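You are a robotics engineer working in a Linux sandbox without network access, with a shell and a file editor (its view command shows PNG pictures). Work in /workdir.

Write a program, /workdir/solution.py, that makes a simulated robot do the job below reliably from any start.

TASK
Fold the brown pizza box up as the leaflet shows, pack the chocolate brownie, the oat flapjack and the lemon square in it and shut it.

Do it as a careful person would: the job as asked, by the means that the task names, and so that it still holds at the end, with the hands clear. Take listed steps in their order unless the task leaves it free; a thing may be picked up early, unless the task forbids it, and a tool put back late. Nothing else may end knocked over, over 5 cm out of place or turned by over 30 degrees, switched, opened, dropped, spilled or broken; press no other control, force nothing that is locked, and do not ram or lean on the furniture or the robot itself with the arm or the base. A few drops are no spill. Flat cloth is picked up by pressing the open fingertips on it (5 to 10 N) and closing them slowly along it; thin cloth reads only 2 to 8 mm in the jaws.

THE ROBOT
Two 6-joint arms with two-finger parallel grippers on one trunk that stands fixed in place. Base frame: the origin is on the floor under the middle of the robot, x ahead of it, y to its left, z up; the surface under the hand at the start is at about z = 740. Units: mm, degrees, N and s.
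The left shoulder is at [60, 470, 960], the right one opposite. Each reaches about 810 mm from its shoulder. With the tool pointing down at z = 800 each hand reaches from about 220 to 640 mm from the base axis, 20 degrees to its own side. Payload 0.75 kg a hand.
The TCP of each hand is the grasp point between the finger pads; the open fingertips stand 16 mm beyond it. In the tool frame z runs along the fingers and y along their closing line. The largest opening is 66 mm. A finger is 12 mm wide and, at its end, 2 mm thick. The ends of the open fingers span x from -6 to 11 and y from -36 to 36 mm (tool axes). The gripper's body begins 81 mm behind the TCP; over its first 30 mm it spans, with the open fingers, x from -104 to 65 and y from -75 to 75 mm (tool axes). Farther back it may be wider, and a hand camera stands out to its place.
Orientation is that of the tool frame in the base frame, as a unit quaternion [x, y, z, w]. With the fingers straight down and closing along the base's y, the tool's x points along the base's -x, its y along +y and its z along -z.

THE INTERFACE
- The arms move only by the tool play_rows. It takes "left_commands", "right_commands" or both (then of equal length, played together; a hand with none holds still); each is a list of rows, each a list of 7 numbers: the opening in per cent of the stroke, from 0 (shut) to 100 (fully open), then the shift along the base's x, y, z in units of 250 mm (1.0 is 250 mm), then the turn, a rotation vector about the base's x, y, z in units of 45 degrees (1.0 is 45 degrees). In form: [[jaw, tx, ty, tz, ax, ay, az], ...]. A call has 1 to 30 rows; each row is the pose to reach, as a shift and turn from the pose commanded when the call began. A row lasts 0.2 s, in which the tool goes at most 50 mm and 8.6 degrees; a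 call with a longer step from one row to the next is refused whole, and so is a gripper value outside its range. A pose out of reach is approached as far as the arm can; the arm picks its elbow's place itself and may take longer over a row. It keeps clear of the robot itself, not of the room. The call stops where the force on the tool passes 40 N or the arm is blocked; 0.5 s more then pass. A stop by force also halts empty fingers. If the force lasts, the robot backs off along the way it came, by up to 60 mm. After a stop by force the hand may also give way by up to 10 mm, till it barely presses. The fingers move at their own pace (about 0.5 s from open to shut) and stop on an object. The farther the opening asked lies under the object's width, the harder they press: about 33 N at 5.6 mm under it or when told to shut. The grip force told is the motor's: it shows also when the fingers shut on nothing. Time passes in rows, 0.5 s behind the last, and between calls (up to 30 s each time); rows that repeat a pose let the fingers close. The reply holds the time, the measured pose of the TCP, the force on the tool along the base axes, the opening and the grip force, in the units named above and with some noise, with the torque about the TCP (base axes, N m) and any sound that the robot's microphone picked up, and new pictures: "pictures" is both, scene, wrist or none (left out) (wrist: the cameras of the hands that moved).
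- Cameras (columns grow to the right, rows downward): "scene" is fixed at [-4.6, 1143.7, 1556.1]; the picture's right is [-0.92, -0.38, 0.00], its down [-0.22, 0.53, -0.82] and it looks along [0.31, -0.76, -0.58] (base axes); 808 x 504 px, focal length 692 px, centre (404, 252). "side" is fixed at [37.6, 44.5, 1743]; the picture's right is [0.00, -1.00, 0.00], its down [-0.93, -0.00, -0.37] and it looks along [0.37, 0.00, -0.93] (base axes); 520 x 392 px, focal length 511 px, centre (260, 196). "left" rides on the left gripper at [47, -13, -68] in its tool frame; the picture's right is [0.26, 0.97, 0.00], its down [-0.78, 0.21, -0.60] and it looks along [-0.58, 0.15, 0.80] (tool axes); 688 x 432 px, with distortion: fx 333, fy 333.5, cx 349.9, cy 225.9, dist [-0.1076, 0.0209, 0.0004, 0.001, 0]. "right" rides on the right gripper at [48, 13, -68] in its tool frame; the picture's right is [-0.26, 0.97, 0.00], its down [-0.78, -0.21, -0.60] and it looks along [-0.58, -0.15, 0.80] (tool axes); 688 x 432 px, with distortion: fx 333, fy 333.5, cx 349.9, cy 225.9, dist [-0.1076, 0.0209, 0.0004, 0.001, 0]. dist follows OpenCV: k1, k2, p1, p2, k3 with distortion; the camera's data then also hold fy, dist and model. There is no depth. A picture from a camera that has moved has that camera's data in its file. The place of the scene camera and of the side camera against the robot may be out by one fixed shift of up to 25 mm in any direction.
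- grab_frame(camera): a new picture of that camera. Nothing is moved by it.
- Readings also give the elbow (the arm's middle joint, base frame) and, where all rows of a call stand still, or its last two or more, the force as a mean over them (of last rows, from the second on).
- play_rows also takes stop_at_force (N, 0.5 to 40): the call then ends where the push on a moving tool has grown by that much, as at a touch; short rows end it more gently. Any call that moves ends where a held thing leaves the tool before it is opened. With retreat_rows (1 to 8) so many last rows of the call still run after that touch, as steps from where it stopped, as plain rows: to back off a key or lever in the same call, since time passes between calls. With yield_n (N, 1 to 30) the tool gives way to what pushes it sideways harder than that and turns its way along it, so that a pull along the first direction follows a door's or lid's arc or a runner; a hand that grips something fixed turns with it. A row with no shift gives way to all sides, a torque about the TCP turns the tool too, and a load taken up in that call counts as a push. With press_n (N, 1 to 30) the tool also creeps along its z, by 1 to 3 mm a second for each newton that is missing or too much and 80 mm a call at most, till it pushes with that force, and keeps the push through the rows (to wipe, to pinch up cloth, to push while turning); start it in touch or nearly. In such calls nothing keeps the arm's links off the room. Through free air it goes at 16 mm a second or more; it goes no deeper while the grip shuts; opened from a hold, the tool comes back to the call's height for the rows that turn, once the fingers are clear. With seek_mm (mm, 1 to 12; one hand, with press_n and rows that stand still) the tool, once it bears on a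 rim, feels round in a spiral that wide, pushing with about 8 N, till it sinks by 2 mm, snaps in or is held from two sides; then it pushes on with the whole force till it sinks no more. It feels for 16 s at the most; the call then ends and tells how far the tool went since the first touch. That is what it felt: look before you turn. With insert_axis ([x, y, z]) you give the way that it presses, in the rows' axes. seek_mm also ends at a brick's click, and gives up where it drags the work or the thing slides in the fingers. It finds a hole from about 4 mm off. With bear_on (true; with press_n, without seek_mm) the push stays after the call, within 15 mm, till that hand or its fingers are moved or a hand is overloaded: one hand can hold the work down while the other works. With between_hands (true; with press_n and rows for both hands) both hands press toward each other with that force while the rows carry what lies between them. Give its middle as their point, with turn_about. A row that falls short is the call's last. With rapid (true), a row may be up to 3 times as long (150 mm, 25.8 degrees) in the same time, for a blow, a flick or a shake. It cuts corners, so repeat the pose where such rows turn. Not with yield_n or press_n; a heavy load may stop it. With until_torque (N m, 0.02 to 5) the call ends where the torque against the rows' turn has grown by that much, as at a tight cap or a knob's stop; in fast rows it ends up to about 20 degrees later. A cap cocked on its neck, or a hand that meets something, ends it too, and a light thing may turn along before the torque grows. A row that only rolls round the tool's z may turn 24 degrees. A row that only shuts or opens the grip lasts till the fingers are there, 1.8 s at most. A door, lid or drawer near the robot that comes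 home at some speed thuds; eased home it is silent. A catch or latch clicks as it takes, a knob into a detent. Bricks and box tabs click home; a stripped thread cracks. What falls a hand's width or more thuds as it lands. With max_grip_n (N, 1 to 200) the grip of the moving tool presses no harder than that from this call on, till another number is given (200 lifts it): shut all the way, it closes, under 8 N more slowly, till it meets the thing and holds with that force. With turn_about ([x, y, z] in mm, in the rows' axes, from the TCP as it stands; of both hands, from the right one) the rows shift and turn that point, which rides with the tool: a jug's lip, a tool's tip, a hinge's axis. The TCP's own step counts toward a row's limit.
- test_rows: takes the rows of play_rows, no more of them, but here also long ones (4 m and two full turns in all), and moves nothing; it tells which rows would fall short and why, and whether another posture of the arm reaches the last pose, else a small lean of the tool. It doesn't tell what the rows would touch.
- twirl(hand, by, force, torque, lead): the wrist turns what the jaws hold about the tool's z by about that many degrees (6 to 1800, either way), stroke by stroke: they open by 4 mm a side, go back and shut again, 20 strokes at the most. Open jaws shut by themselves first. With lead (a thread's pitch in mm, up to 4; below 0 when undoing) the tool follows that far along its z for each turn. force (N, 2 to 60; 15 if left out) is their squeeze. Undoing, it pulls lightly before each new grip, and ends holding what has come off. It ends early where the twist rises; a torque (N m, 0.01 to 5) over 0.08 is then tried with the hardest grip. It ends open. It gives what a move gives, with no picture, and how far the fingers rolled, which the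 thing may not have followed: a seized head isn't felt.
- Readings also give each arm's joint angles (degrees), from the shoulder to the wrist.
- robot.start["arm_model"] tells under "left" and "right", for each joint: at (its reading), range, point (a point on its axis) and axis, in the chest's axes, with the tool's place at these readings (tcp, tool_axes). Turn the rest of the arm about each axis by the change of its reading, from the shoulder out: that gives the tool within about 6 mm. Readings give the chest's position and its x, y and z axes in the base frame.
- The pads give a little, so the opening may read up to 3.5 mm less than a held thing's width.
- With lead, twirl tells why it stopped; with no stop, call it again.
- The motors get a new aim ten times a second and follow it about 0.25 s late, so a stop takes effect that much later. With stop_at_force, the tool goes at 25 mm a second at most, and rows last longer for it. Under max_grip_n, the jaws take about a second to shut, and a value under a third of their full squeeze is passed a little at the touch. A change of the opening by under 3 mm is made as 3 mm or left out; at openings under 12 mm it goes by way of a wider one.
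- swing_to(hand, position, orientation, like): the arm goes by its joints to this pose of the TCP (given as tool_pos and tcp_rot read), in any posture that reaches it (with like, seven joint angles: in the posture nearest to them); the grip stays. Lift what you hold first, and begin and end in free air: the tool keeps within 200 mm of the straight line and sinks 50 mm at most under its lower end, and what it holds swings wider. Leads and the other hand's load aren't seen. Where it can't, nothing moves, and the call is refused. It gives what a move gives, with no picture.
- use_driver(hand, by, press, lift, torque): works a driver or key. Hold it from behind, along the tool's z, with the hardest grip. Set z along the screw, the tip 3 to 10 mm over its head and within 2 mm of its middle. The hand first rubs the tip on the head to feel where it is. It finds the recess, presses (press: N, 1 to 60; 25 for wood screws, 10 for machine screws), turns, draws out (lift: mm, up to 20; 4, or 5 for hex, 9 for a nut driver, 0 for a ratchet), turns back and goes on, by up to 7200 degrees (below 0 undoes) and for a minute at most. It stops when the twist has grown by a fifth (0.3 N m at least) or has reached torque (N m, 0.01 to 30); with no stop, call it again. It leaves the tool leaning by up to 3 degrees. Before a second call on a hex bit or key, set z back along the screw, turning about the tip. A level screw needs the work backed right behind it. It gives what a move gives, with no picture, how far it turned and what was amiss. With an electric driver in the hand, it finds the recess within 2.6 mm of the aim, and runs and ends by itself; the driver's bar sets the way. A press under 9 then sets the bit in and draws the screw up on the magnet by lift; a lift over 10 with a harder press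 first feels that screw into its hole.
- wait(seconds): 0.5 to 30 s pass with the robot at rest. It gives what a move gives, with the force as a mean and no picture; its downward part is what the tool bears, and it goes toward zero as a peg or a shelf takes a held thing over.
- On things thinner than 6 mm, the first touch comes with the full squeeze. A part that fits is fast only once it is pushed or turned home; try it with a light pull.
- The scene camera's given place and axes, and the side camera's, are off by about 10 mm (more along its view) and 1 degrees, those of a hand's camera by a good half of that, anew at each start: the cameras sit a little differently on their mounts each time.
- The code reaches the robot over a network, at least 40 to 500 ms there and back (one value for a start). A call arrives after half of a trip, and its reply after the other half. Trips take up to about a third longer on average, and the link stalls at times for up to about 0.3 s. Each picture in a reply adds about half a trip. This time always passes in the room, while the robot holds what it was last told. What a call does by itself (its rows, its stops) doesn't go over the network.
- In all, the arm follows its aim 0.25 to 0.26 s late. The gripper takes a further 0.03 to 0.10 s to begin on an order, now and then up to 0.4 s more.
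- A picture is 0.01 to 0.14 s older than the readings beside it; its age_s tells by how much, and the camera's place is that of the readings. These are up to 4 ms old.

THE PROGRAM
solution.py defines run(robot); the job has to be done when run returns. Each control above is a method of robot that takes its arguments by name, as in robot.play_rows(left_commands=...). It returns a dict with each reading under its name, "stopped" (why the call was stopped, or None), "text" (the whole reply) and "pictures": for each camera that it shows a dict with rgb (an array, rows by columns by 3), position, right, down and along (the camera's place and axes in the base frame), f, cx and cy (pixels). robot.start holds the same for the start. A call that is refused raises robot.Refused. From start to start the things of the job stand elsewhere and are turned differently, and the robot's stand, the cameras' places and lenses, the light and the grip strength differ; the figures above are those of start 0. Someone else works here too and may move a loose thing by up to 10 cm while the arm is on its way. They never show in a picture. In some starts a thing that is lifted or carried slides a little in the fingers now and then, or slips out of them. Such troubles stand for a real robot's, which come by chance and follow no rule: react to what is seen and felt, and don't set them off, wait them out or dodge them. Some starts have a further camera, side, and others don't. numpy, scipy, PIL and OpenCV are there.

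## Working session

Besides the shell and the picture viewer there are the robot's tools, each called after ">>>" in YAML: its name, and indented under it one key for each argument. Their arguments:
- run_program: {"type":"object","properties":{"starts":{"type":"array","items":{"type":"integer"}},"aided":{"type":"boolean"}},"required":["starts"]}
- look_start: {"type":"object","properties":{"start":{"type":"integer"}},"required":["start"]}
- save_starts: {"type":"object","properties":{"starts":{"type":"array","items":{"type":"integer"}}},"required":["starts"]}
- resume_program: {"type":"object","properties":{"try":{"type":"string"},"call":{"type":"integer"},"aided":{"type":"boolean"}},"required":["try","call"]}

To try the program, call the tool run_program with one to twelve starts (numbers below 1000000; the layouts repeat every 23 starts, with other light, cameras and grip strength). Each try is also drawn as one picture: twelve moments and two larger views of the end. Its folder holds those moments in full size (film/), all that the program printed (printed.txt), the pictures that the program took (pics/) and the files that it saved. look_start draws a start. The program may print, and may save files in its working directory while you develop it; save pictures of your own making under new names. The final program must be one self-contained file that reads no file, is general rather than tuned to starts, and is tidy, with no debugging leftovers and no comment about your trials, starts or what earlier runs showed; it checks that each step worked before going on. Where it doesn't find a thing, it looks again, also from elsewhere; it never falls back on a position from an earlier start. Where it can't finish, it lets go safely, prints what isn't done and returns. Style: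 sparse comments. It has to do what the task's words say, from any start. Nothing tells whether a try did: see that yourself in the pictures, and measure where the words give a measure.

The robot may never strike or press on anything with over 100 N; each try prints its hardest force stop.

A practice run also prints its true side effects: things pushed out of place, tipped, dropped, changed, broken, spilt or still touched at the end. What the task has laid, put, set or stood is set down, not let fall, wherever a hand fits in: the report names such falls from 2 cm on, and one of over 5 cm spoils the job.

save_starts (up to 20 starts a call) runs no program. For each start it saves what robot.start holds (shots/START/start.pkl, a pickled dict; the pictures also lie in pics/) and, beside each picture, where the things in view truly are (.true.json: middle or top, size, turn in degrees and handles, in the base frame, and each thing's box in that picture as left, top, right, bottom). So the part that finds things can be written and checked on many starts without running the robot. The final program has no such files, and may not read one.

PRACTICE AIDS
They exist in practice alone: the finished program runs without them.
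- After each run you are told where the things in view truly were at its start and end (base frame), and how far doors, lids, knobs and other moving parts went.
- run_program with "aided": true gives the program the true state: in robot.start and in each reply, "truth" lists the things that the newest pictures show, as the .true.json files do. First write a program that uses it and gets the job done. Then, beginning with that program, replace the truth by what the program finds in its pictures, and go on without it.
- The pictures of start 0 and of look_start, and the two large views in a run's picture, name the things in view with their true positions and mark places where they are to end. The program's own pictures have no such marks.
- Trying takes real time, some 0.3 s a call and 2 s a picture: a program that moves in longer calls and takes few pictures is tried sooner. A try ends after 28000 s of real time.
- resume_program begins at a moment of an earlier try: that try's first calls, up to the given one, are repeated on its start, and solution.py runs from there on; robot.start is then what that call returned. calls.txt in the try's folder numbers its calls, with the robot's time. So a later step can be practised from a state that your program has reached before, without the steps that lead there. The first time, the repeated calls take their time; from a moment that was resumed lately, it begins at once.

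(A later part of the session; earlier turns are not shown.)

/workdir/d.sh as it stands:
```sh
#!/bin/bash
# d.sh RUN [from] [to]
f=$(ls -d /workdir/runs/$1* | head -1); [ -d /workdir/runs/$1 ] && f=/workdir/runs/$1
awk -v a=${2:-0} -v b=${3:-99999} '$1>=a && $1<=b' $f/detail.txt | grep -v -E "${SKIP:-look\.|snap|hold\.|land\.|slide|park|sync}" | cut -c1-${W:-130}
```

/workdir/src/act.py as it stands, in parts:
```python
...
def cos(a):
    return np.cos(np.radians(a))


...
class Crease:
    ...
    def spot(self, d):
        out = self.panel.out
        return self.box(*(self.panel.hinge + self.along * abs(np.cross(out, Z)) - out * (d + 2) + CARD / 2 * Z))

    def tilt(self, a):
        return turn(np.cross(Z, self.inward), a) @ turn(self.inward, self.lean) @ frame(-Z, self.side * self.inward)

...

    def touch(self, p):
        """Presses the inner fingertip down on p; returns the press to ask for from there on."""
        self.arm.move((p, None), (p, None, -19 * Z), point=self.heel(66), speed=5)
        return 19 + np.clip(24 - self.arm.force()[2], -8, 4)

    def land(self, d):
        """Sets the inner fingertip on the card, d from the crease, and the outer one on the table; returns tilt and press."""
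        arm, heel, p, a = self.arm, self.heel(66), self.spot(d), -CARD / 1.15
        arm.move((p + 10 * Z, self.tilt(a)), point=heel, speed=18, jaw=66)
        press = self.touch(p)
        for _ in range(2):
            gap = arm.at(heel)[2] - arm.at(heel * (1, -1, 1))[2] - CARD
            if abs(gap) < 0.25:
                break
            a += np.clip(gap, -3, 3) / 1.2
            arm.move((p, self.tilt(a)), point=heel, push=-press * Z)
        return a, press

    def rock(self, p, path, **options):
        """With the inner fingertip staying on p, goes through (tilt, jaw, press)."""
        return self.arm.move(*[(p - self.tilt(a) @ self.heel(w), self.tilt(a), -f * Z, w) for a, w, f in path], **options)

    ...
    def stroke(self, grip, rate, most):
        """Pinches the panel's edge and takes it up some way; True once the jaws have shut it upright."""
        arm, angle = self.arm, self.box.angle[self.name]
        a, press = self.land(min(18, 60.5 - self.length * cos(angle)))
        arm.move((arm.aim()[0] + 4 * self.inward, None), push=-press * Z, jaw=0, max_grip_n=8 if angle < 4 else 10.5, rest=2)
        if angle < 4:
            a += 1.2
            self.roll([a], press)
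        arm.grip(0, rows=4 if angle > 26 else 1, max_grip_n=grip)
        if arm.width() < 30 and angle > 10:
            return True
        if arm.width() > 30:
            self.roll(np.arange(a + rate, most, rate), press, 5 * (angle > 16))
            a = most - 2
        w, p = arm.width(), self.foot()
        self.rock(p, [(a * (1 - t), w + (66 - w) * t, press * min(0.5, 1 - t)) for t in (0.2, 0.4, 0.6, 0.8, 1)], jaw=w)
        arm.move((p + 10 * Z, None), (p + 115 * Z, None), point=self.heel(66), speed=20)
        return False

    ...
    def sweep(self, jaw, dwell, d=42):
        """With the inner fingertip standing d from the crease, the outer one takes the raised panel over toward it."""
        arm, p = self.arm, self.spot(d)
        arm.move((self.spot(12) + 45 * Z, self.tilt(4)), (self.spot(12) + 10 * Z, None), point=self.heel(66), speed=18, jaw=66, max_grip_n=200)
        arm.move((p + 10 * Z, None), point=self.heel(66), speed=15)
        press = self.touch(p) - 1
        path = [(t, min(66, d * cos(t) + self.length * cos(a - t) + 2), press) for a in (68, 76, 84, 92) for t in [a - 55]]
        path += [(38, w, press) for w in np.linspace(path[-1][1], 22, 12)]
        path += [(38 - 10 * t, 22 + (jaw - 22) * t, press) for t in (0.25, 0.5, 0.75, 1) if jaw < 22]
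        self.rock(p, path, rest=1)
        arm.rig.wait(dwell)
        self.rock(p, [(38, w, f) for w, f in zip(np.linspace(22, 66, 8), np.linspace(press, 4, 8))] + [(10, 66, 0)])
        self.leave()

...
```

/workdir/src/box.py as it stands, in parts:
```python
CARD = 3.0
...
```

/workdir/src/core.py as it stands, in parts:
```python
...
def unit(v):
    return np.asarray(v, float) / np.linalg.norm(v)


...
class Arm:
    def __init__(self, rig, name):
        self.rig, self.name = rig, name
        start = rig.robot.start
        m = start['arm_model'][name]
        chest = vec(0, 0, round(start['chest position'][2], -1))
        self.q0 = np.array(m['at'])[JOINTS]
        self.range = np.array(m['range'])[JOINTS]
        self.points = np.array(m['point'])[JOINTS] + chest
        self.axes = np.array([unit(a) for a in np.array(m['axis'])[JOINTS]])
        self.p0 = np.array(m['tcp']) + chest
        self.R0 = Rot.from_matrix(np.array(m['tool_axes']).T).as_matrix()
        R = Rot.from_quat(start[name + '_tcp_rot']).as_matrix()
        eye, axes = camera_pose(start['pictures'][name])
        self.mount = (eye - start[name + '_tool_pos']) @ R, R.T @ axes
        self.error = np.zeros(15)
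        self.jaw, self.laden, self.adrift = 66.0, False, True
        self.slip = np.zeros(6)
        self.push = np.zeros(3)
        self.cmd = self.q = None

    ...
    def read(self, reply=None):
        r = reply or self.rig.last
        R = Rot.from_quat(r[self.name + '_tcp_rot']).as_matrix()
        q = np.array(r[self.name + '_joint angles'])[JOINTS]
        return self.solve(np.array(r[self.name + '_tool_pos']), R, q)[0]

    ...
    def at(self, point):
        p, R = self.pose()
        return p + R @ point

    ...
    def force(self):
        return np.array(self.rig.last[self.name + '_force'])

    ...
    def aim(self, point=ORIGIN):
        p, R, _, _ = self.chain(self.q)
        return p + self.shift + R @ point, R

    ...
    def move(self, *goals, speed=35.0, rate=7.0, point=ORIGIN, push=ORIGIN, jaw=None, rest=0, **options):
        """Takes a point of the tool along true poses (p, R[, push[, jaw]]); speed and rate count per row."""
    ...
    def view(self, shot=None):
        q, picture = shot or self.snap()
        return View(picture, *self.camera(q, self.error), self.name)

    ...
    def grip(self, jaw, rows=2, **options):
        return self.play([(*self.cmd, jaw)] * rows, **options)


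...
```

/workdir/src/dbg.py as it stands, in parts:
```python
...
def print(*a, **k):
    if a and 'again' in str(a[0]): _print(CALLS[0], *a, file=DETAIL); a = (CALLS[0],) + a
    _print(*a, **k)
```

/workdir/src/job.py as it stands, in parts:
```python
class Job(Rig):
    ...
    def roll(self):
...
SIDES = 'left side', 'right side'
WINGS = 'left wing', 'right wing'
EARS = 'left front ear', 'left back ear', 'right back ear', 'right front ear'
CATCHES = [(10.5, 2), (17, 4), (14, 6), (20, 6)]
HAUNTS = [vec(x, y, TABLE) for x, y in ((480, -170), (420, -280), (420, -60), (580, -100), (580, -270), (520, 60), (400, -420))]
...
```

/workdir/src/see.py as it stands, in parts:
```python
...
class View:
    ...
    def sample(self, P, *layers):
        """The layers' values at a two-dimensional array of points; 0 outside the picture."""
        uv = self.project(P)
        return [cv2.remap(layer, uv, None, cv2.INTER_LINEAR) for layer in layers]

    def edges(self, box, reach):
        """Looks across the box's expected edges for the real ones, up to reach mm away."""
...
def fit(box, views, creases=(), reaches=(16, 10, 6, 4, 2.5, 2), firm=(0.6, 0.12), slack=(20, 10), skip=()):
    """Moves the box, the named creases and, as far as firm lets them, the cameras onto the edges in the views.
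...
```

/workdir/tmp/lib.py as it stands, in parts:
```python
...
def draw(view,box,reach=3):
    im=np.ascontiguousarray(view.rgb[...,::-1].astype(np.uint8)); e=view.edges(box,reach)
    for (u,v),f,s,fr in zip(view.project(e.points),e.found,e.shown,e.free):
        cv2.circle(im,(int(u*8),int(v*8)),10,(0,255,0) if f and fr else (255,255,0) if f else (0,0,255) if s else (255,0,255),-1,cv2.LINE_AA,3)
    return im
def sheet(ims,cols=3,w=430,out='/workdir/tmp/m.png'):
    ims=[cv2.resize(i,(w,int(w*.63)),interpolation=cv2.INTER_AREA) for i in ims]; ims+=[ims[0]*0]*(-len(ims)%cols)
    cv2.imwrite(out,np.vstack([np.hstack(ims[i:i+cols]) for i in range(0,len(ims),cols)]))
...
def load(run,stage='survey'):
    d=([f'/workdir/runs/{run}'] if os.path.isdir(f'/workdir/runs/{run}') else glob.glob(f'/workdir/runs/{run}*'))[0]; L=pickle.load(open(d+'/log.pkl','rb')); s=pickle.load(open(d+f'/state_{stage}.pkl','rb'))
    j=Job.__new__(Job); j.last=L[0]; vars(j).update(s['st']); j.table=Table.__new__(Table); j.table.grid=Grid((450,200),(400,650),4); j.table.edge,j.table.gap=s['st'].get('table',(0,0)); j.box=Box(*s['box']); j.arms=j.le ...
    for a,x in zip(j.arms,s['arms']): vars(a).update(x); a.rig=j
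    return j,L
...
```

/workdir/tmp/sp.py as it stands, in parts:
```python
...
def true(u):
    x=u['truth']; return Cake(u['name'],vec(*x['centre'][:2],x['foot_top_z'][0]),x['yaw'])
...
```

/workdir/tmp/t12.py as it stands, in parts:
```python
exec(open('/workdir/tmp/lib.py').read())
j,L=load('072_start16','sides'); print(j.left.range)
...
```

```bash
cd /workdir; for s in 2 3 5 8 9 10; do echo "-- $s"; grep '^R ' runs/093_start$s/detail.txt | cut -c3- | sed 's/right wing/RW/;s/left wing /LW/;s/flap      /FL/;s/inner     /IW/' ; done | grep -v IW | cut -c1-150
```

```text
-- 2
LW 28 10.5 8 4 0 | f0 18 gap -0.0 f1 21 press 24 F -2 28 g 10 w 51.7 51.7 51.1 ang 1.0 11.4 F2 -8 25 rest 0.4 @393,447
LW 20 18.0 8 4 1 | f0 21 gap -0.0 f1 20 press 15 F -4 20 g 15 w 49.1 49.0 48.4 ang 2.7 12.3 F2 -7 18 rest 0.1 @398,447
LW 20 10.5 4 2 0 | f0 17 gap -0.1 f1 17 press 17 F -2 20 g 10 w 51.7 51.5 50.9 ang 1.5 12.2 F2 -6 19 rest 0.1 @401,447
FL 20 23.0 4 2 0 | f0 21 gap 0.3 f1 4 press 19 F -2 27 g 20 w 55.3 54.7 0.0 ang 1.9 0.0 F2 1 10 rest 0.0 @476,519
FL 28 23.0 8 2 1 | f0 20 gap -0.0 f1 12 press 25 F 3 30 g 20 w 52.0 42.5 32.9 ang 1.5 9.9 F2 -2 21 rest 0.0 @475,505
FL 28 18.0 4 2 0 | f0 19 gap -0.2 f1 16 press 31 F -0 37 g 16 w 51.7 51.3 50.8 ang 1.5 11.7 F2 -0 26 rest 0.1 @473,484
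FL 28 18.0 4 4 0 | f0 20 gap -0.0 f1 11 press 26 F -0 29 g 16 w 53.8 53.6 53.3 ang 1.5 12.1 F2 -2 20 rest 0.1 @473,483
FL 20 23.0 8 2 0 | f0 19 gap 0.1 f1 5 press 22 F 0 29 g 20 w 54.4 54.0 32.8 ang 1.4 10.0 F2 -2 16 rest 0.0 @474,498
FL 20 18.0 4 4 0 | f0 22 gap -0.0 f1 5 press 19 F -1 27 g 16 w 52.4 51.1 47.2 ang 1.9 10.3 F2 -1 15 rest 0.1 @474,479
-- 3
RW 20 14.0 4 2 0 | f0 22 gap 0.1 f1 5 press 22 F -2 26 g 13 w 57.4 45.1 44.8 ang 1.6 10.4 F2 -7 17 rest 0.0 @455,388
RW 28 14.0 8 2 1 | f0 22 gap 0.3 f1 4 press 27 F 1 31 g 13 w 53.3 48.8 48.5 ang 1.5 11.2 F2 -6 23 rest 0.1 @446,384
RW 20 10.5 8 4 1 | f0 19 gap 0.0 f1 4 press 21 F 1 25 g 10 w 54.0 50.3 50.0 ang 1.3 11.1 F2 -6 17 rest 0.0 @439,383
RW 20 23.0 4 4 0 | f0 17 gap 0.0 f1 5 press 22 F -3 31 g 22 w 58.5 58.1 27.8 ang 1.1 0.3 F2 5 20 rest 0.3 @438,382
RW 28 10.5 4 2 1 | f0 18 gap 0.0 f1 4 press 25 F 1 30 g 10 w 53.3 48.5 48.1 ang 1.5 11.3 F2 -7 17 rest 0.0 @441,381
RW 28 18.0 8 2 0 | f0 22 gap 0.5 f1 1 press 29 F -1 35 g 16 w 53.6 37.0 36.6 ang 1.2 8.7 F2 -7 22 rest 0.0 @443,382
RW 20 18.0 4 2 0 | f0 19 gap 0.2 f1 7 press 20 F -2 28 g 15 w 56.2 56.2 45.5 ang 1.6 0.1 F2 -2 17 rest 0.1 @425,378
RW 20 23.0 4 2 1 | f0 17 gap 0.1 f1 9 press 23 F 1 31 g 22 w 52.5 49.6 0.0 ang 1.8 0.0 F2 5 19 rest 0.0 @444,381
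RW 28 18.0 4 4 0 | f0 19 gap 0.3 f1 6 press 28 F 2 36 g 16 w 58.5 58.1 57.4 ang 1.9 14.0 F2 -8 22 rest 0.2 @422,374
RW 28 14.0 4 2 0 | f0 19 gap 0.2 f1 6 press 25 F -2 31 g 13 w 57.4 57.4 56.6 ang 1.7 12.7 F2 -8 16 rest 0.0 @422,375
RW 20 18.0 8 4 1 | f0 22 gap 0.2 f1 4 press 22 F -2 29 g 16 w 52.9 49.6 48.8 ang 2.2 12.0 F2 -6 15 rest 0.1 @424,376
RW 28 14.0 4 2 0 | f0 23 gap 0.1 f1 6 press 24 F -0 31 g 13 w 58.5 58.5 57.7 ang 1.3 13.2 F2 -4 22 rest 0.1 @415,374
RW 28 23.0 8 2 1 | f0 19 gap 0.2 f1 7 press 27 F -2 34 g 22 w 53.6 53.3 51.4 ang 1.7 12.0 F2 -7 22 rest 0.1 @417,374
RW 20 23.0 4 2 0 | f0 20 gap 0.3 f1 6 press 20 F -1 26 g 22 w 59.2 58.8 32.6 ang 1.8 0.3 F2 0 17 rest 0.3 @420,375
FL 28 18.0 4 4 0 | f0 17 gap 0.1 f1 21 press 23 F -2 26 g 16 w 58.1 57.7 57.0 ang 1.6 13.1 F2 -2 26 rest 0.1 @337,409
FL 28 23.0 4 4 1 | f0 18 gap 0.1 f1 23 press 31 F -1 34 g 22 w 58.5 39.2 39.2 ang 0.7 8.3 F2 -3 28 rest 0.5 @336,427
FL 28 18.0 8 2 1 | f0 23 gap 0.1 f1 26 press 20 F -1 26 g 16 w 60.3 44.4 44.0 ang 0.7 9.6 F2 -3 24 rest 0.5 @336,422
FL 28 10.5 8 4 0 | f0 17 gap 0.1 f1 21 press 24 F -3 30 g 9 w 58.5 58.5 57.7 ang 2.1 13.9 F2 -5 30 rest 0.0 @338,408
FL 28 10.5 4 4 0 | f0 22 gap 0.1 f1 13 press 27 F -1 27 g 10 w 56.6 55.5 54.8 ang 1.9 12.9 F2 -4 27 rest 0.0 @336,413
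-- 5
LW 20 10.5 4 2 1 | f0 24 gap 0.1 f1 24 press 18 F -1 21 g 10 w 58.9 45.6 45.4 ang 0.3 9.9 F2 -8 23 rest 0.3 @451,374
LW 20 18.0 4 4 0 | f0 24 gap 0.1 f1 12 press 11 F -6 20 g 16 w 48.6 48.1 47.5 ang 2.0 12.0 F2 -10 19 rest 0.1 @452,371
LW 20 18.0 8 2 1 | f0 23 gap -0.0 f1 27 press 17 F 1 21 g 16 w 58.6 44.0 43.7 ang 0.5 9.8 F2 -11 24 rest 0.2 @450,374
LW 20 10.5 8 4 0 | f0 21 gap 0.1 f1 13 press 13 F -4 20 g 10 w 53.2 52.9 52.4 ang 1.9 12.6 F2 -6 19 rest 0.0 @464,370
LW 28 10.5 4 4 1 | f0 24 gap 0.1 f1 22 press 25 F 4 32 g 10 w 54.0 43.2 42.9 ang 0.5 9.6 F2 -11 32 rest 0.3 @453,371
FL 20 18.0 4 2 1 | f0 25 gap 0.3 f1 -0 press 20 F 1 29 g 16 w 52.4 41.3 37.3 ang 2.5 10.4 F2 -2 15 rest 0.0 @524,443
FL 28 10.5 4 2 0 | f0 22 gap 0.0 f1 5 press 26 F -1 35 g 10 w 50.2 49.1 48.6 ang 1.6 11.5 F2 -2 21 rest 0.0 @519,431
FL 20 18.0 4 4 1 | f0 21 gap 0.0 f1 6 press 19 F 2 27 g 16 w 51.6 38.9 18.4 ang 0.1 0.0 F2 1 13 rest 0.0 @524,445
FL 20 14.0 8 4 0 | f0 23 gap 0.4 f1 4 press 20 F -1 28 g 13 w 52.1 48.3 47.8 ang 1.4 11.1 F2 -1 17 rest 0.1 @521,431
FL 20 23.0 8 2 0 | f0 23 gap -0.2 f1 7 press 21 F 1 31 g 20 w 47.8 47.5 40.2 ang 1.5 9.6 F2 -1 20 rest 0.0 @523,435
FL 28 14.0 4 2 1 | f0 23 gap 0.1 f1 5 press 24 F 0 33 g 13 w 52.1 37.0 36.5 ang 0.1 6.5 F2 -2 20 rest 0.1 @523,434
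-- 8
RW 28 23.0 4 4 1 | f0 20 gap 0.5 f1 7 press 29 F 13 35 g 22 w 51.9 51.6 48.9 ang 2.8 12.9 F2 -11 22 rest 0.1 @578,335
RW 20 18.0 8 4 0 | f0 21 gap 0.8 f1 6 press 21 F 7 26 g 17 w 57.0 56.7 25.2 ang 1.3 0.5 F2 8 19 rest 0.5 @579,335
LW 28 14.0 8 4 1 | f0 20 gap 0.2 f1 24 press 22 F 1 26 g 14 w 57.6 54.3 54.0 ang 1.1 11.9 F2 -9 25 rest 0.2 @458,376
LW 20 18.0 8 2 0 | f0 21 gap 0.3 f1 23 press 17 F -5 22 g 16 w 55.8 55.5 55.2 ang 1.5 12.6 F2 -10 20 rest 0.1 @459,375
LW 28 10.5 4 2 1 | f0 21 gap 0.2 f1 23 press 23 F -2 28 g 8 w 55.5 53.4 52.8 ang 2.2 13.0 F2 -8 26 rest 0.0 @457,376
LW 28 10.5 8 2 1 | f0 20 gap 0.1 f1 22 press 22 F -4 25 g 8 w 52.8 52.8 52.2 ang 2.1 12.8 F2 -10 27 rest 0.1 @459,376
LW 28 14.0 4 2 0 | f0 20 gap 0.2 f1 20 press 21 F 0 27 g 13 w 57.0 57.0 56.4 ang 1.6 13.0 F2 -9 24 rest 0.1 @462,373
LW 20 10.5 8 2 1 | f0 20 gap 0.2 f1 21 press 12 F -2 20 g 9 w 54.6 54.6 48.3 ang 2.2 0.0 F2 -1 12 rest 0.1 @462,375
FL 28 10.5 8 2 0 | f0 21 gap 0.2 f1 5 press 26 F -1 33 g 8 w 57.0 56.7 56.1 ang 1.5 12.6 F2 -5 20 rest 0.0 @543,409
FL 28 10.5 8 4 1 | f0 22 gap 0.4 f1 3 press 26 F 0 32 g 9 w 52.2 48.9 48.3 ang 2.2 12.1 F2 -3 19 rest 0.0 @545,416
FL 20 10.5 4 2 0 | f0 22 gap 0.3 f1 6 press 23 F 2 30 g 8 w 56.1 55.8 55.2 ang 2.0 12.9 F2 -6 17 rest 0.0 @541,410
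FL 28 18.0 4 4 0 | f0 20 gap 0.2 f1 6 press 31 F -1 36 g 17 w 56.7 56.4 56.1 ang 1.9 12.6 F2 -5 27 rest 0.1 @542,408
FL 28 14.0 4 2 0 | f0 19 gap 0.0 f1 6 press 31 F -1 36 g 13 w 57.6 57.3 56.7 ang 1.6 13.0 F2 -5 25 rest 0.1 @541,406
FL 28 23.0 4 2 0 | f0 20 gap -0.0 f1 6 press 26 F 1 31 g 22 w 55.5 55.2 29.1 ang 1.8 0.4 F2 1 19 rest 0.4 @547,417
-- 9
RW 28 23.0 4 2 1 | f0 20 gap 0.2 f1 8 press 24 F -7 32 g 22 w 50.6 44.3 35.3 ang 1.7 9.6 F2 -13 15 rest 0.0 @588,438
RW 20 23.0 8 2 0 | f0 20 gap 0.0 f1 8 press 22 F -4 30 g 22 w 51.5 50.9 23.8 ang 1.5 0.8 F2 2 18 rest 0.8 @576,439
RW 20 14.0 4 2 0 | f0 18 gap 0.2 f1 7 press 22 F 1 29 g 13 w 52.7 52.2 51.8 ang 2.4 12.7 F2 -9 17 rest 0.1 @570,464
RW 28 18.0 8 4 1 | f0 24 gap 0.7 f1 4 press 23 F 1 29 g 16 w 50.6 39.8 39.4 ang 2.4 9.9 F2 -8 19 rest 0.1 @576,460
RW 28 14.0 8 4 0 | f0 22 gap 0.6 f1 6 press 30 F -4 36 g 12 w 51.8 49.9 49.5 ang 1.5 11.5 F2 -12 24 rest 0.1 @564,462
RW 20 23.0 8 2 0 | f0 19 gap 0.1 f1 8 press 22 F -0 30 g 22 w 50.9 49.9 22.3 ang 1.5 1.1 F2 -4 17 rest 1.0 @570,460
RW 20 23.0 4 2 0 | f0 20 gap -0.0 f1 6 press 22 F 4 28 g 22 w 53.3 49.5 34.4 ang 2.3 10.0 F2 -11 14 rest 0.0 @570,461
RW 28 14.0 8 2 0 | f0 20 gap 0.1 f1 5 press 28 F 1 35 g 13 w 52.6 52.2 51.7 ang 1.3 11.8 F2 -10 21 rest 0.1 @550,466
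RW 28 18.0 4 2 0 | f0 18 gap -0.1 f1 8 press 31 F 10 35 g 16 w 53.6 50.2 49.9 ang 1.4 11.3 F2 -12 23 rest 0.1 @553,465
RW 20 18.0 8 2 0 | f0 22 gap 0.5 f1 5 press 23 F 0 29 g 16 w 48.8 48.4 21.8 ang 1.3 0.4 F2 3 19 rest 0.4 @562,462
RW 20 10.5 4 2 1 | f0 19 gap 0.1 f1 5 press 22 F 12 29 g 10 w 50.9 43.6 43.0 ang 1.3 10.3 F2 -11 15 rest 0.1 @561,462
RW 28 10.5 8 2 1 | f0 22 gap 0.8 f1 1 press 29 F -6 35 g 9 w 50.8 36.2 23.0 ang 1.4 0.1 F2 3 29 rest 0.0 @561,463
RW 28 23.0 8 4 0 | f0 19 gap -0.2 f1 9 press 26 F 0 31 g 22 w 49.5 47.7 0.0 ang 1.6 0.0 F2 9 21 rest 0.0 @562,465
RW 28 14.0 4 2 1 | f0 21 gap 0.4 f1 3 press 32 F 6 36 g 12 w 51.7 42.1 41.9 ang 1.9 10.2 F2 -11 26 rest 0.1 @554,466
LW 20 14.0 4 2 1 | f0 18 gap 0.1 f1 21 press 18 F -3 17 g 13 w 56.2 56.2 55.4 ang 2.8 13.8 F2 -6 20 rest 0.1 @417,473
LW 20 10.5 8 4 0 | f0 13 gap 0.2 f1 26 press 26 F -0 28 g 9 w 60.7 59.6 58.9 ang 2.2 14.2 F2 -11 27 rest 0.0 @422,472
LW 28 10.5 4 4 0 | f0 20 gap -0.0 f1 19 press 25 F 1 28 g 9 w 58.1 58.1 57.6 ang 2.1 13.7 F2 -8 25 rest 0.0 @421,472
LW 20 14.0 4 4 0 | f0 17 gap 0.1 f1 18 press 20 F -1 22 g 13 w 59.9 59.9 59.2 ang 2.1 14.2 F2 -8 19 rest 0.1 @423,472
LW 20 14.0 4 4 1 | f0 18 gap -0.0 f1 22 press 19 F -2 22 g 13 w 55.1 54.9 54.4 ang 2.4 13.3 F2 -8 22 rest 0.1 @420,473
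FL 28 23.0 8 2 1 | f0 22 gap 0.4 f1 4 press 23 F 1 29 g 22 w 51.7 50.0 5.6 ang 2.2 0.0 F2 3 15 rest 0.0 @504,555
FL 28 23.0 4 2 1 | f0 19 gap 0.2 f1 2 press 30 F 0 36 g 22 w 51.5 48.1 47.5 ang 2.4 12.2 F2 -2 24 rest 0.1 @503,539
FL 20 23.0 8 2 0 | f0 20 gap 0.1 f1 5 press 21 F 1 29 g 22 w 57.4 57.2 10.4 ang 1.7 0.3 F2 3 13 rest 0.3 @504,544
FL 28 14.0 4 2 0 | f0 21 gap 0.1 f1 4 press 26 F -0 30 g 13 w 59.0 58.9 58.1 ang 1.9 13.8 F2 -4 21 rest 0.0 @504,529
FL 20 14.0 8 4 1 | f0 18 gap 0.1 f1 6 press 22 F 1 28 g 13 w 50.0 49.9 49.3 ang 2.4 12.4 F2 -4 15 rest 0.0 @504,537
FL 20 10.5 8 4 0 | f0 20 gap 0.1 f1 6 press 21 F 2 27 g 9 w 57.1 56.9 56.3 ang 1.3 12.7 F2 -3 16 rest 0.0 @503,530
-- 10
RW 28 14.0 8 4 1 | f0 18 gap 0.0 f1 6 press 30 F -1 35 g 13 w 52.8 52.1 51.8 ang 2.1 10.8 F2 -11 23 rest 0.0 @522,403
RW 28 10.5 4 2 0 | f0 17 gap 0.2 f1 9 press 32 F 3 36 g 11 w 54.5 54.2 39.1 ang 1.9 0.6 F2 6 35 rest 0.6 @521,403
RW 28 14.0 4 4 0 | f0 18 gap 0.2 f1 9 press 31 F 2 36 g 13 w 54.7 54.2 54.0 ang 2.2 10.9 F2 -11 22 rest 0.1 @521,403
RW 28 14.0 8 2 0 | f0 20 gap 0.4 f1 5 press 26 F -1 30 g 13 w 55.9 55.7 33.1 ang 1.3 0.1 F2 5 23 rest 0.1 @522,403
RW 20 23.0 4 2 0 | f0 19 gap 0.1 f1 7 press 23 F 1 30 g 20 w 55.0 54.7 9.1 ang 2.1 0.2 F2 3 18 rest 0.2 @537,398
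RW 20 10.5 8 2 0 | f0 20 gap 0.2 f1 4 press 24 F -2 29 g 11 w 57.6 57.4 38.6 ang 1.5 0.3 F2 4 21 rest 0.3 @518,406
RW 20 14.0 4 2 1 | f0 19 gap 0.4 f1 6 press 23 F -1 26 g 13 w 51.6 51.1 50.9 ang 2.7 11.1 F2 -10 16 rest 0.1 @523,404
RW 20 18.0 8 4 0 | f0 19 gap 0.2 f1 7 press 25 F -0 30 g 16 w 56.4 55.9 29.8 ang 1.3 0.3 F2 3 22 rest 0.3 @522,404
RW 28 10.5 4 2 1 | f0 17 gap 0.3 f1 7 press 32 F 2 36 g 11 w 54.2 53.8 30.2 ang 2.8 0.5 F2 9 31 rest 0.5 @525,403
LW 28 18.0 8 2 1 | f0 20 gap 0.3 f1 22 press 23 F -4 25 g 16 w 56.4 56.2 55.4 ang 2.6 13.6 F2 -8 24 rest 0.2 @396,404
LW 28 23.0 8 4 0 | f0 20 gap 0.1 f1 21 press 24 F -1 28 g 21 w 56.9 55.9 55.4 ang 1.8 13.0 F2 -10 26 rest 0.2 @398,404
LW 20 10.5 4 4 0 | f0 19 gap 0.1 f1 17 press 15 F -4 19 g 10 w 57.4 57.4 56.9 ang 1.7 12.9 F2 -7 17 rest 0.1 @399,405
LW 20 23.0 8 4 1 | f0 21 gap 0.1 f1 24 press 18 F -2 22 g 19 w 56.6 55.0 54.2 ang 2.2 13.2 F2 -8 20 rest 0.1 @404,403
FL 20 10.5 8 2 1 | f0 19 gap 0.3 f1 6 press 22 F 2 28 g 11 w 53.5 53.3 52.8 ang 2.4 13.0 F2 -3 16 rest 0.0 @489,460
FL 20 18.0 4 2 0 | f0 18 gap 0.1 f1 11 press 22 F -1 27 g 16 w 61.0 60.7 60.0 ang 2.3 14.4 F2 -3 14 rest 0.0 @487,451
FL 20 10.5 4 4 0 | f0 21 gap 0.3 f1 5 press 23 F -1 27 g 11 w 61.7 61.4 60.7 ang 2.3 14.2 F2 -4 16 rest 0.0 @485,450
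FL 28 14.0 8 4 1 | f0 18 gap 0.1 f1 8 press 30 F 1 34 g 13 w 53.8 52.6 52.1 ang 2.3 12.6 F2 -2 23 rest 0.1 @483,458
FL 28 10.5 8 4 0 | f0 17 gap 0.3 f1 7 press 26 F -1 25 g 11 w 60.0 59.8 59.3 ang 2.0 13.7 F2 -2 19 rest 0.0 @480,449
FL 20 18.0 4 4 1 | f0 18 gap 0.2 f1 8 press 24 F -1 28 g 16 w 53.8 51.4 50.9 ang 2.3 12.4 F2 -2 16 rest 0.0 @481,457
```

```bash
cd /workdir; for s in 2 3 5 8 9 10; do grep '^R inner' runs/093_start$s/detail.txt | awk '{print $3,$4,$6,"f1",$14,"p",$16,"F",$19,"w",$25,"ang",$28,"F2",$31}' | paste -sd'|' ; done | cut -c1-330; SKIP='snap|hold\.|park|sync|look\.gaze' ./d.sh 092 100 112;  grep -E 'see. True|stroke.roll|bend.move|sweep.rock|again' runs/092_start0/detail.txt | awk '$1>520 && $1<=756' | grep -E 'RW|FL' | grep -v see | cut -c1-110
```

```text
20 18.0 4 f1 5 p 21 F 29 w 42.1 ang 9.5 F2 15|20 10.5 4 f1 4 p 21 F 28 w 51.5 ang 5.2 F2 15|28 23.0 4 f1 7 p 31 F 36 w 49.1 ang 9.0 F2 24|28 14.0 4 f1 6 p 30 F 34 w 48.8 ang 8.4 F2 24|28 23.0 4 f1 6 p 31 F 38 w 49.1 ang 8.8 F2 25

20 23.0 4 f1 4 p 22 F 32 w 43.2 ang 9.2 F2 15|20 18.0 2 f1 6 p 24 F 31 w 52.1 ang 5.7 F2 17|20 14.0 2 f1 5 p 22 F 30 w 60.8 ang 6.0 F2 16|20 23.0 4 f1 4 p 22 F 30 w 43.2 ang 10.8 F2 17|20 10.5 4 f1 5 p 22 F 28 w 62.4 ang 5.2 F2 15
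28 18.0 2 f1 4 p 28 F 36 w 46.5 ang 9.7 F2 23|20 14.0 4 f1 3 p 20 F 30 w 47.4 ang 9.0 F2 15|20 18.0 4 f1 6 p 22 F 31 w 47.7 ang 8.6 F2 16|20 14.0 2 f1 4 p 20 F 29 w 47.7 ang 8.5 F2 16
28 10.5 2 f1 5 p 31 F 34 w 51.7 ang 4.7 F2 25|28 10.5 4 f1 -1 p 24 F 30 w 44.5 ang 10.6 F2 16|28 10.5 4 f1 4 p 29 F 35 w 49.7 ang 7.8 F2 24|28 14.0 4 f1 2 p 31 F 37 w 48.1 ang 9.2 F2 26|28 18.0 2 f1 5 p 30 F 36 w 47.9 ang 9.3 F2 23|28 18.0 2 f1 4 p 28 F 32 w 49.0 ang 7.9 F2 20
28 14.0 4 f1 7 p 27 F 37 w 46.8 ang 9.8 F2 22|28 10.5 4 f1 7 p 29 F 39 w 52.1 ang 4.8 F2 25|20 14.0 4 f1 4 p 21 F 29 w 47.5 ang 9.1 F2 17|28 14.0 2 f1 5 p 29 F 38 w 48.2 ang 8.9 F2 25|28 23.0 2 f1 5 p 25 F 31 w 42.7 ang 9.6 F2 18|20 14.0 4 f1 6 p 22 F 29 w 46.3 ang 9.3 F2 17
100 fold.stroke.move l[-108    1  117] F[ 1  0 -5] w66/0
101 see1 True 386,276,-13 LS=18(23)
102 stroke.land.move l[-103   -2   13] F[1 0 4] w66/0
103 land.touch.move l[-102   -1    2] F[-3  0 26] w66/0
104 stroke.land.move l[-102   -1    2] F[ 1 -2 16] w66/0
105 stroke.land.move l[-102   -2    2] F[ 5 -2 15] w66/0
106 fold.stroke.move l[-100   -2    2] F[-11   3  27] w55/8 T 383,276,-13
107 fold.stroke.grip l[-100   -1    2] F[-11   2  27] w55/16
108 stroke.roll.move l[-102   -2   12] F[1 0 7] w43/6 T 391,275,-12
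108 STOP stroke.roll.move l[-102   -2   12] F[1 0 7] w43/6 stopped in row 8 (left hand): the force on the tool passed its limit at
109 roll.move.restore r[  93 -653  264] F[-3 -2 -2] w66/0 T 392,275,-12 LS=19
109 the left hand was stopped: stopped in row 8 (left hand): the force on the tool passed its limit at 40 N (the readings are from
110 withdraw.move l[-101   -2   12] F[-4  0  3] w52/0 T 393,275,-12
111 withdraw.move l[-92  -1  52] F[ 0  1 -5] w52/0
112 withdraw.move l[-90  -3 186] F[ 1 -1 -5] w52/0
525 stroke.roll.move l[ 92 217   3] F[ 8 -3 11] w57/9 RW=2
527 stroke.roll.move l[ 80 220   5] F[ 2 -1  6] w0/0 T 411,149,3 RW=0
537 stroke.roll.move l[ 91 216   3] F[ 9 -4 11] w57/9 RW=2
539 stroke.roll.move l[ 79 217  10] F[0 0 1] w14/0 T 411,149,3 RW=0
549 stroke.roll.move l[ 92 217   3] F[ 7 -3 12] w57/9 RW=1
551 stroke.roll.move l[ 80 219   6] F[3 0 2] w1/0 T 409,147,4 RW=0
561 stroke.roll.move l[ 92 216   3] F[ 6 -3 13] w57/9 RW=1
563 stroke.roll.move l[ 73 219   8] F[ 2 -1  4] w5/0 T 412,148,4 RW=0
573 stroke.roll.move l[ 93 218   3] F[ 6 -4 12] w56/8 RW=1
575 stroke.roll.move l[ 80 222   5] F[2 0 6] w0/0 T 413,147,5 RW=0
585 stroke.roll.move l[ 92 216   3] F[ 7 -2 14] w57/9 RW=1
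597 stroke.roll.move l[ 92 218   3] F[ 6 -2 12] w56/9 RW=2
599 stroke.roll.move l[ 83 220   7] F[ 1 -1  1] w0/0 T 417,145,7 RW=1
609 stroke.roll.move l[ 92 216   3] F[ 6 -3 14] w58/9 RW=3
611 stroke.roll.move l[ 73 219   7] F[1 0 3] w0/0 T 420,146,5 RW=2
621 stroke.roll.move l[ 92 218   3] F[ 9 -3 12] w57/8 RW=3
623 stroke.roll.move l[ 81 221   5] F[3 0 9] w0/0 T 422,145,7 RW=1
634 stroke.roll.move l[ 92 216   3] F[ 6 -3 13] w58/9 RW=3
636 stroke.roll.move l[ 79 218  10] F[0 0 3] w0/5 T 420,146,6 RW=3
646 stroke.roll.move l[ 92 217   3] F[ 7 -3 12] w57/9 RW=4
659 stroke.roll.move l[ 73 219   8] F[0 0 3] w0/20 T 418,144,7 RW=19
670 stroke.roll.move l[ 89 217  16] F[ 1  0 19] w33/16 T 418,142,8 RW=64
690 fold.bend.move l[ 81 237   4] F[10 -3  3] w3/7 T 420,142,8 RW=83
691 fold.bend.move l[ 77 238   5] F[ 0  1 16] w2/33 T 419,143,8 RW=128
692 fold.bend.move l[ 80 237   6] F[-6  4 12] w2/34 T 418,143,8 RW=90
693 fold.bend.move l[ 84 231   6] F[-5  4  1] w50/0 T 415,141,9 RW=66
702 sweep.rock.move l[ 46 237   8] F[ 0  2 10] w16/0 T 412,141,9 RW=158
704 sweep.rock.move l[ 71 236  10] F[-7  4  7] w66/0 T 411,141,9 RW=95
715 stroke.roll.move l[  1 319   3] F[-5  1 12] w51/6 T 412,141,9 FL=2
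717 stroke.roll.move l[  1 317  17] F[-5  7 17] w37/8 T 412,140,9 FL=42
728 stroke.roll.move l[  1 317  13] F[-6  4 20] w36/6 T 414,138,9 FL=52
739 stroke.roll.move l[  1 317  12] F[-8  2 20] w32/16 T 414,134,8 FL=56
750 stroke.roll.move l[  2 312   6] F[-1 -3 11] w12/4 T 414,137,8 FL=85
```

```bash
cd /workdir; grep -E 'cal|STOP|again' runs/093_start10/detail.txt | cut -c1-220 | head -12;  grep -E 'cal' runs/093_start9/detail.txt | cut -c1-220
```

```text
60 cal [15, 4] 1.0 [-0.1  0.3 -0.1 -1.8  0.7 -1.8  0.2 -2.6  0.8] [ 0.1  0.4 -0.8  0.8 -0.5  2.9 -0.2  2.6 -0.3]
60 cal [15, 5] 1.0 [ 0.2  0.3 -0.1 -1.8  0.7 -1.7  0.5 -0.3  0.6] [ 0.2  0.1 -0.5  1.  -0.8  3.4 -0.5  0.3 -0.4]
60 cal [15, 5] 1.0 [ 0.1  0.3 -0.1 -1.8  0.7 -1.7  0.5 -0.4  0.6] [ 0.2  0.1 -0.5  1.  -0.8  3.3 -0.5  0.4 -0.3]
60 cal [15, 5] 1.0 [ 0.2  0.3 -0.1 -1.8  0.7 -1.7  0.5 -0.4  0.6] [ 0.2  0.1 -0.5  1.  -0.8  3.4 -0.5  0.4 -0.4]
116 cal [15, 7] 1.0 [ 0.1  0.3 -0.1 -1.7  0.7 -1.7  0.  -0.1  0.7] [ 0.3  0.1 -0.6  0.9 -0.9  3.4 -0.   0.1 -0.7]
116 cal [15, 8] 1.0 [ 0.2  0.2 -0.1 -1.7  0.7 -1.7  0.5  0.1  0.6] [ 0.2  0.1 -0.5  0.9 -0.9  3.4 -0.5 -0.1 -1. ]
234 STOP trial.rock.move l[-96 209   7] F[-5  0  5] w65/0 stopped in row 2 (left hand): the force on the tool passed its limit at 47 N (the readings
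283 STOP trial.rock.move l[-96 212   6] F[-1  0  7] w63/0 stopped in row 2 (left hand): the force on the tool passed its limit at 44 N (the readings
60 cal [15, 8] 1.0 [-0.1 -0.4  0.5  0.5  0.  -1.4 -2.   2.4 -0.4] [-1.1 -0.7  0.4  4.2  2.  -4.1  2.  -2.4 -0.5]
60 cal [15, 11] 1.0 [-0.1 -0.4  0.5  0.5  0.  -1.4 -2.1  2.2 -0.4] [-1.2 -0.4  0.2  4.1  2.  -4.1  2.1 -2.2 -0. ]
```

```bash
cd /workdir; python3 - <<'EOF'
s=open('/workdir/src/act.py').read()
old=s[s.index('    def touch(self, p):'):s.index('    def rock(self')]
new='''    def touch(self, p):
        """Presses the inner fingertip down on p; returns what has to be added to a press for it to come true."""
        self.arm.move((p, None), (p, None, -12 * Z), point=self.heel(66), speed=5)
        return 0.8 * np.clip(20 - self.arm.force()[2], -8, 6)

    def land(self, d):
        """Sets the inner fingertip on the card, d from the crease, and the outer one on the table; returns tilt and added press."""
        arm, heel, p, a = self.arm, self.heel(66), self.spot(d), -CARD / 1.15
        arm.move((p + 10 * Z, self.tilt(a)), point=heel, speed=18, jaw=66)
        extra = self.touch(p)
        gap = arm.at(heel)[2] - arm.at(heel * (1, -1, 1))[2] - CARD
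        if abs(gap) > 0.25:
            a += np.clip(gap, -3, 3) / 1.2
            arm.move((p, self.tilt(a)), point=heel, push=-(12 + extra) * Z)
        return a, extra

'''
s=s.replace(old,new)
old=s[s.index('        a, press = self.land('):s.index('        arm.grip(0, rows=4 if angle > 26')]
new='''        a, extra = self.land(min(18, 60.5 - self.length * cos(angle)))
        # Friction in the joints takes from the press when the arm draws in, and adds to it when it reaches out.
        press = 17 + extra - 3 * np.tanh(4 * self.inward @ unit(self.spot(0) - arm.points[1]))
        if angle < 4:
            arm.move((arm.aim()[0] + 4 * self.inward, None), push=-(12 + extra) * Z, jaw=0, max_grip_n=8, rest=2)
            a, press = a + 1.2, press + 3
            self.roll([a], 12 + extra)
            arm.move((arm.aim()[0], None), push=-press * Z)
        else:
            arm.move((arm.aim()[0] + 4 * self.inward, None), push=-press * Z, jaw=0, max_grip_n=10.5, rest=2)
'''
s=s.replace(old,new)
s=s.replace("arm.move((p + 10 * Z, None), (p + 115 * Z, None), point=self.heel(66), speed=20)\n        return False","arm.move((p + 10 * Z, None), (p + 55 * Z, None), (self.spot(12) + 115 * Z, None), point=self.heel(66), speed=20)\n        return False")
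s=s.replace("press = self.touch(p) - 1","press = 14 + self.touch(p)")
open('/workdir/src/act.py','w').write(s)
s=open('/workdir/src/job.py').read()
s=s.replace("CATCHES = [(10.5, 2), (17, 4), (14, 6), (20, 6)]","CATCHES = [(14, 4), (14, 6), (10.5, 4), (17, 5)]")
open('/workdir/src/job.py','w').write(s)
EOF
cat tmp/lib.py | head -70; ls runs/093_start10/pics | head -70 | tr '\n' ' '
```

```text
import sys,pickle,time,glob,os; sys.path.insert(0,'/workdir/dev')
for f in('core','box','see','act','cake','job'):
    if os.path.exists(f'/workdir/src/{f}.py'): exec(compile(open(f'/workdir/src/{f}.py').read(),f,'exec'))
import util
np.set_printoptions(suppress=True,precision=2,linewidth=200)
def draw(view,box,reach=3):
    im=np.ascontiguousarray(view.rgb[...,::-1].astype(np.uint8)); e=view.edges(box,reach)
    for (u,v),f,s,fr in zip(view.project(e.points),e.found,e.shown,e.free):
        cv2.circle(im,(int(u*8),int(v*8)),10,(0,255,0) if f and fr else (255,255,0) if f else (0,0,255) if s else (255,0,255),-1,cv2.LINE_AA,3)
    return im
def sheet(ims,cols=3,w=430,out='/workdir/tmp/m.png'):
    ims=[cv2.resize(i,(w,int(w*.63)),interpolation=cv2.INTER_AREA) for i in ims]; ims+=[ims[0]*0]*(-len(ims)%cols)
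    cv2.imwrite(out,np.vstack([np.hstack(ims[i:i+cols]) for i in range(0,len(ims),cols)]))
class Fake: pass
def load(run,stage='survey'):
    d=([f'/workdir/runs/{run}'] if os.path.isdir(f'/workdir/runs/{run}') else glob.glob(f'/workdir/runs/{run}*'))[0]; L=pickle.load(open(d+'/log.pkl','rb')); s=pickle.load(open(d+f'/state_{stage}.pkl','rb'))
    j=Job.__new__(Job); j.last=L[0]; vars(j).update(s['st']); j.table=Table.__new__(Table); j.table.grid=Grid((450,200),(400,650),4); j.table.edge,j.table.gap=s['st'].get('table',(0,0)); j.box=Box(*s['box']); j.arms=j.left,j.right=Arm.__new__(Arm),Arm.__new__(Arm)
    for a,x in zip(j.arms,s['arms']): vars(a).update(x); a.rig=j
    return j,L
LAY=[(359,222,-12),(517,308,-8),(450,213,-1),(434,145,12),(476,266,30),(446,151,-17),(495,248,20),(518,336,-17),(377,170,-36),(468,246,-13),(382,184,-19),(459,170,35),(505,173,-2),(450,52,17),(393,93,12),(392,124,0),(361,100,-25),(465,60,-6),(453,99,31),(477,100,9),(355,76,-19),(489,234,-3),(308,284,18)]
EDGE=[206,318,270,273,314,308,298,218,209,279,193,266,209,310,257,254,234,266,321,308,199,260,154]
def fake(s):
    r=Fake(); r.start=pickle.load(open(f'/workdir/shots/{s}/start.pkl','rb')); return Job(r)
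import json
def things(s):
    T={}
    for f in glob.glob(f'/workdir/shots/{s}/**/*.true.json',recursive=True):
        d=json.load(open(f)); d=d if isinstance(d,list) else d.get('things',d)
        for x in d: T[x['name']]=x
    return T
def world(s):
    j=fake(s); T=things(s)
    j.cakes={n:Cake(n,vec(*T[n]['centre'][:2],748),T[n]['yaw']) for n in CAKES}
    f=j.cakes['oat flapjack']; t=j.table=Table.__new__(Table); t.grid=g=Grid((450,200),(400,650),4); t.edge=EDGE[s]
    board=f.p+np.array([(a*55,b*125,0) for a in(-1,1) for b in(-1,1)])@turn(Z,f.yaw+4).T
    free=1-cv2.dilate(g.cover([board]),np.ones((3,3))); free[(g.points[...,0]>630)&(g.points[...,1]>20)&(g.points[...,1]<450)]=0
    t.gap=4*(cv2.distanceTransform(free,cv2.DIST_L2,5)-cv2.distanceTransform(1-free,cv2.DIST_L2,5))
    j.box=Box(*LAY[s]); return j
DONE={**dict.fromkeys(PANELS,90.0),'base':0,'left tab':0,'right tab':0,'back':41,'lid':0,'flap':55}
000_left.json 000_left.png 000_right.json 000_right.png 000_scene.json 000_scene.png 000_side.json 000_side.png 006_scene.json 006_scene.png 007_side.json 007_side.png 009_left.json 009_left.png 012_left.json 012_left.png 014_left.json 014_left.png 017_left.json 017_left.png 020_left.json 020_left.png 022_left.json 022_left.png 025_left.json 025_left.png 028_left.json 028_left.png 030_left.json 030_left.png 033_left.json 033_left.png 035_left.json 035_left.png 038_left.json 038_left.png 041_left.json 041_left.png 043_left.json 043_left.png 046_left.json 046_left.png 050_right.json 050_right.png 053_right.json 053_right.png 056_right.json 056_right.png 058_right.json 058_right.png 061_right.json 061_right.png 063_right.json 063_right.png 066_right.json 066_right.png 069_right.json 069_right.png 071_right.json 071_right.png 074_right.json 074_right.png 076_right.json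 076_right.png 079_scene.json 079_scene.png 080_side.json 080_side.png 082_left.json 082_left.png 
```

```bash
cd /workdir; cat > tmp/s10.py <<'EOF'
exec(open('/workdir/tmp/lib.py').read())
j,L=load('093_start10'); box=j.box; ims=[]
for r in L:
    if r.get('n',99)<=60 and 'pictures' in r and 'right' in (r['pictures'] or {}) and r['n']>0:
        v=j.right.view((j.right.read(r),r['pictures']['right'])); ims.append(draw(v,box))
        b,met,H=fit(box,[v],firm=(20,8),slack=(1e-3,1e-3)); e=v.edges(b,3); print(r['n'],v.p.round(),round(met,2),(e.shown&e.free).sum())
sheet(ims,4,330)
EOF
python3 tmp/s10.py
```

```text
39 [ 344. -290.  986.] 0.46 93
41 [ 265. -298. 1021.] 0.46 201
43 [282.  11. 982.] 1.0 187
45 [ 367. -178. 1034.] 0.9 220
47 [ 271. -210.  989.] 0.63 190
49 [ 255.   12. 1033.] 0.89 84
51 [349.  -5. 984.] 1.0 74
53 [ 242. -104. 1042.] 1.0 131
55 [238.  42. 983.] 1.0 46
57 [ 252.  -40. 1031.] 0.81 155
59 [ 265. -213.  963.] 1.0 205
```

View /workdir/tmp/m.png

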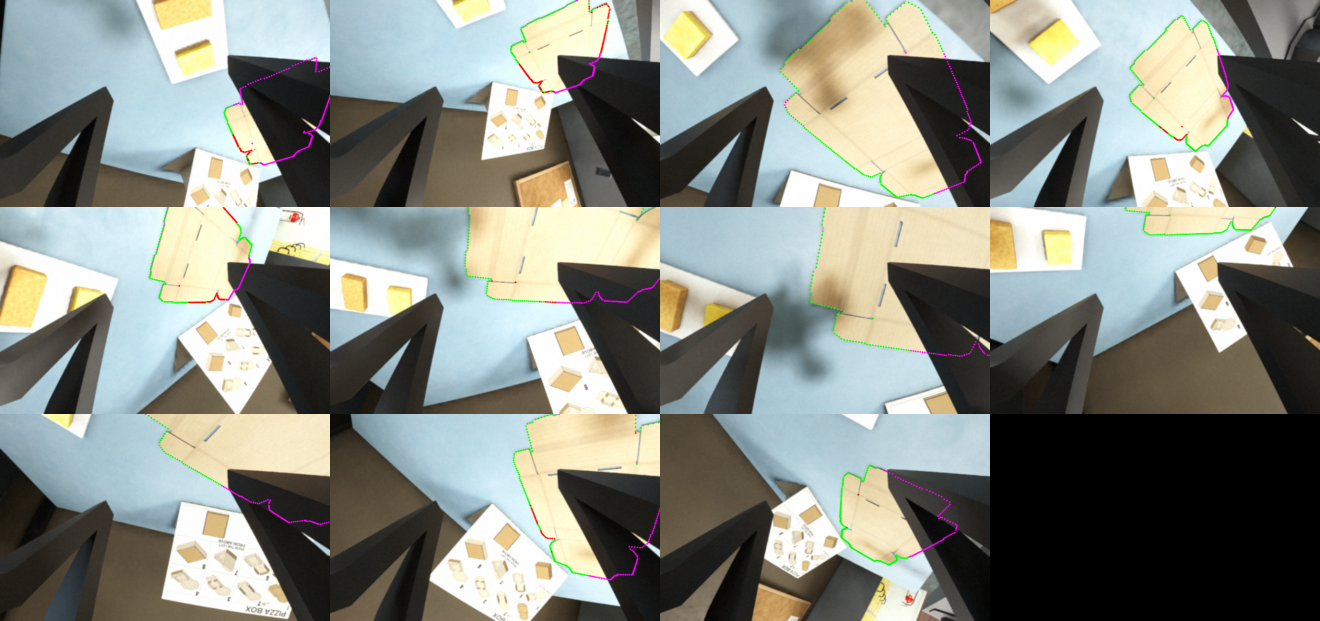

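```bash
cd /workdir; cat > tmp/s10.py <<'EOF'
exec(open('/workdir/tmp/lib.py').read())
for run in ['093_start%d'%s for s in (2,3,5,8,9,10)]+['092']:
  j,L=load(run); box=j.box
  for arm in j.arms:
    I,O,F=[],[],[]
    for r in L:
      if 0<r.get('n',99)<=60 and 'pictures' in r and arm.name in (r['pictures'] or {}):
        v=arm.view((arm.read(r),r['pictures'][arm.name])); e=v.edges(box,3); k=e.shown&e.free
        if k.sum()<5: continue
        a,=v.sample(np.array([e.points[k]-5*e.normals[k],e.points[k]+5*e.normals[k]]),v.rgb); I+=list(a[0]); O+=list(a[1]); F+=list(e.found[k])
    I,O,F=np.array(I),np.array(O),np.array(F); t=lambda a: np.log((a[:,0]+10)/(a[:,2]+10))
    print(run,arm.name,'found %.2f'%F.mean(),'in',np.percentile(t(I),[1,10,50]),'out',np.percentile(t(O),[10,50,90,98]),'miss in',np.median(I[~F],0).round(),'out',np.median(O[~F],0).round())
EOF
python3 tmp/s10.py
```

```text
093_start2 left found 1.00 in [0.39 0.41 0.45] out [-0.14 -0.12 -0.09  0.13] miss in [226. 192. 140.] out [179. 150. 111.]
093_start2 right found 1.00 in [0.25 0.3  0.34] out [-0.14 -0.1  -0.06  0.05] miss in [171. 152. 116.] out [127. 118.  99.]
093_start3 left found 1.00 in [0.53 0.54 0.58] out [0.02 0.04 0.09 0.3 ] miss in [220. 174. 115.] out [174. 144. 105.]
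093_start3 right found 1.00 in [0.33 0.36 0.42] out [-0.11 -0.08 -0.05  0.07] miss in [224. 196. 142.] out [195. 168. 123.]
093_start5 left found 1.00 in [0.35 0.37 0.4 ] out [-0.15 -0.13 -0.1   0.11] miss in [227. 196. 148.] out [186. 167. 136.]
093_start5 right found 1.00 in [0.27 0.3  0.33] out [-0.11 -0.08 -0.05  0.08] miss in [196. 182. 153.] out [181. 185. 173.]
093_start8 left found 1.00 in [0.32 0.34 0.38] out [-0.13 -0.11 -0.06  0.11] miss in [199. 178. 127.] out [157. 140. 101.]
093_start8 right found 1.00 in [0.16 0.24 0.3 ] out [-0.11 -0.08 -0.02  0.12] miss in [247. 230. 178.] out [223. 201. 154.]
093_start9 left found 1.00 in [0.37 0.39 0.42] out [-0.15 -0.13 -0.09  0.11] miss in [201. 168. 123.] out [188. 155. 110.]
093_start9 right found 1.00 in [0.18 0.23 0.27] out [-0.18 -0.15 -0.12  0.03] miss in [225. 221. 197.] out [200. 221. 233.]
093_start10 left found 1.00 in [0.28 0.3  0.32] out [-0.2  -0.17 -0.12  0.07] miss in [177. 159. 123.] out [159. 149. 123.]
093_start10 right found 0.81 in [0.1  0.15 0.22] out [-0.17 -0.12 -0.04  0.07] miss in [254. 254. 217.] out [229. 252. 253.]
092 left found 1.00 in [0.42 0.45 0.48] out [-0.05 -0.04  0.01  0.23] miss in [197. 163. 117.] out [157. 131. 101.]
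092 right found 0.99 in [0.21 0.25 0.3 ] out [-0.12 -0.09 -0.05  0.2 ] miss in [212. 192. 150.] out [181. 170. 140.]
```

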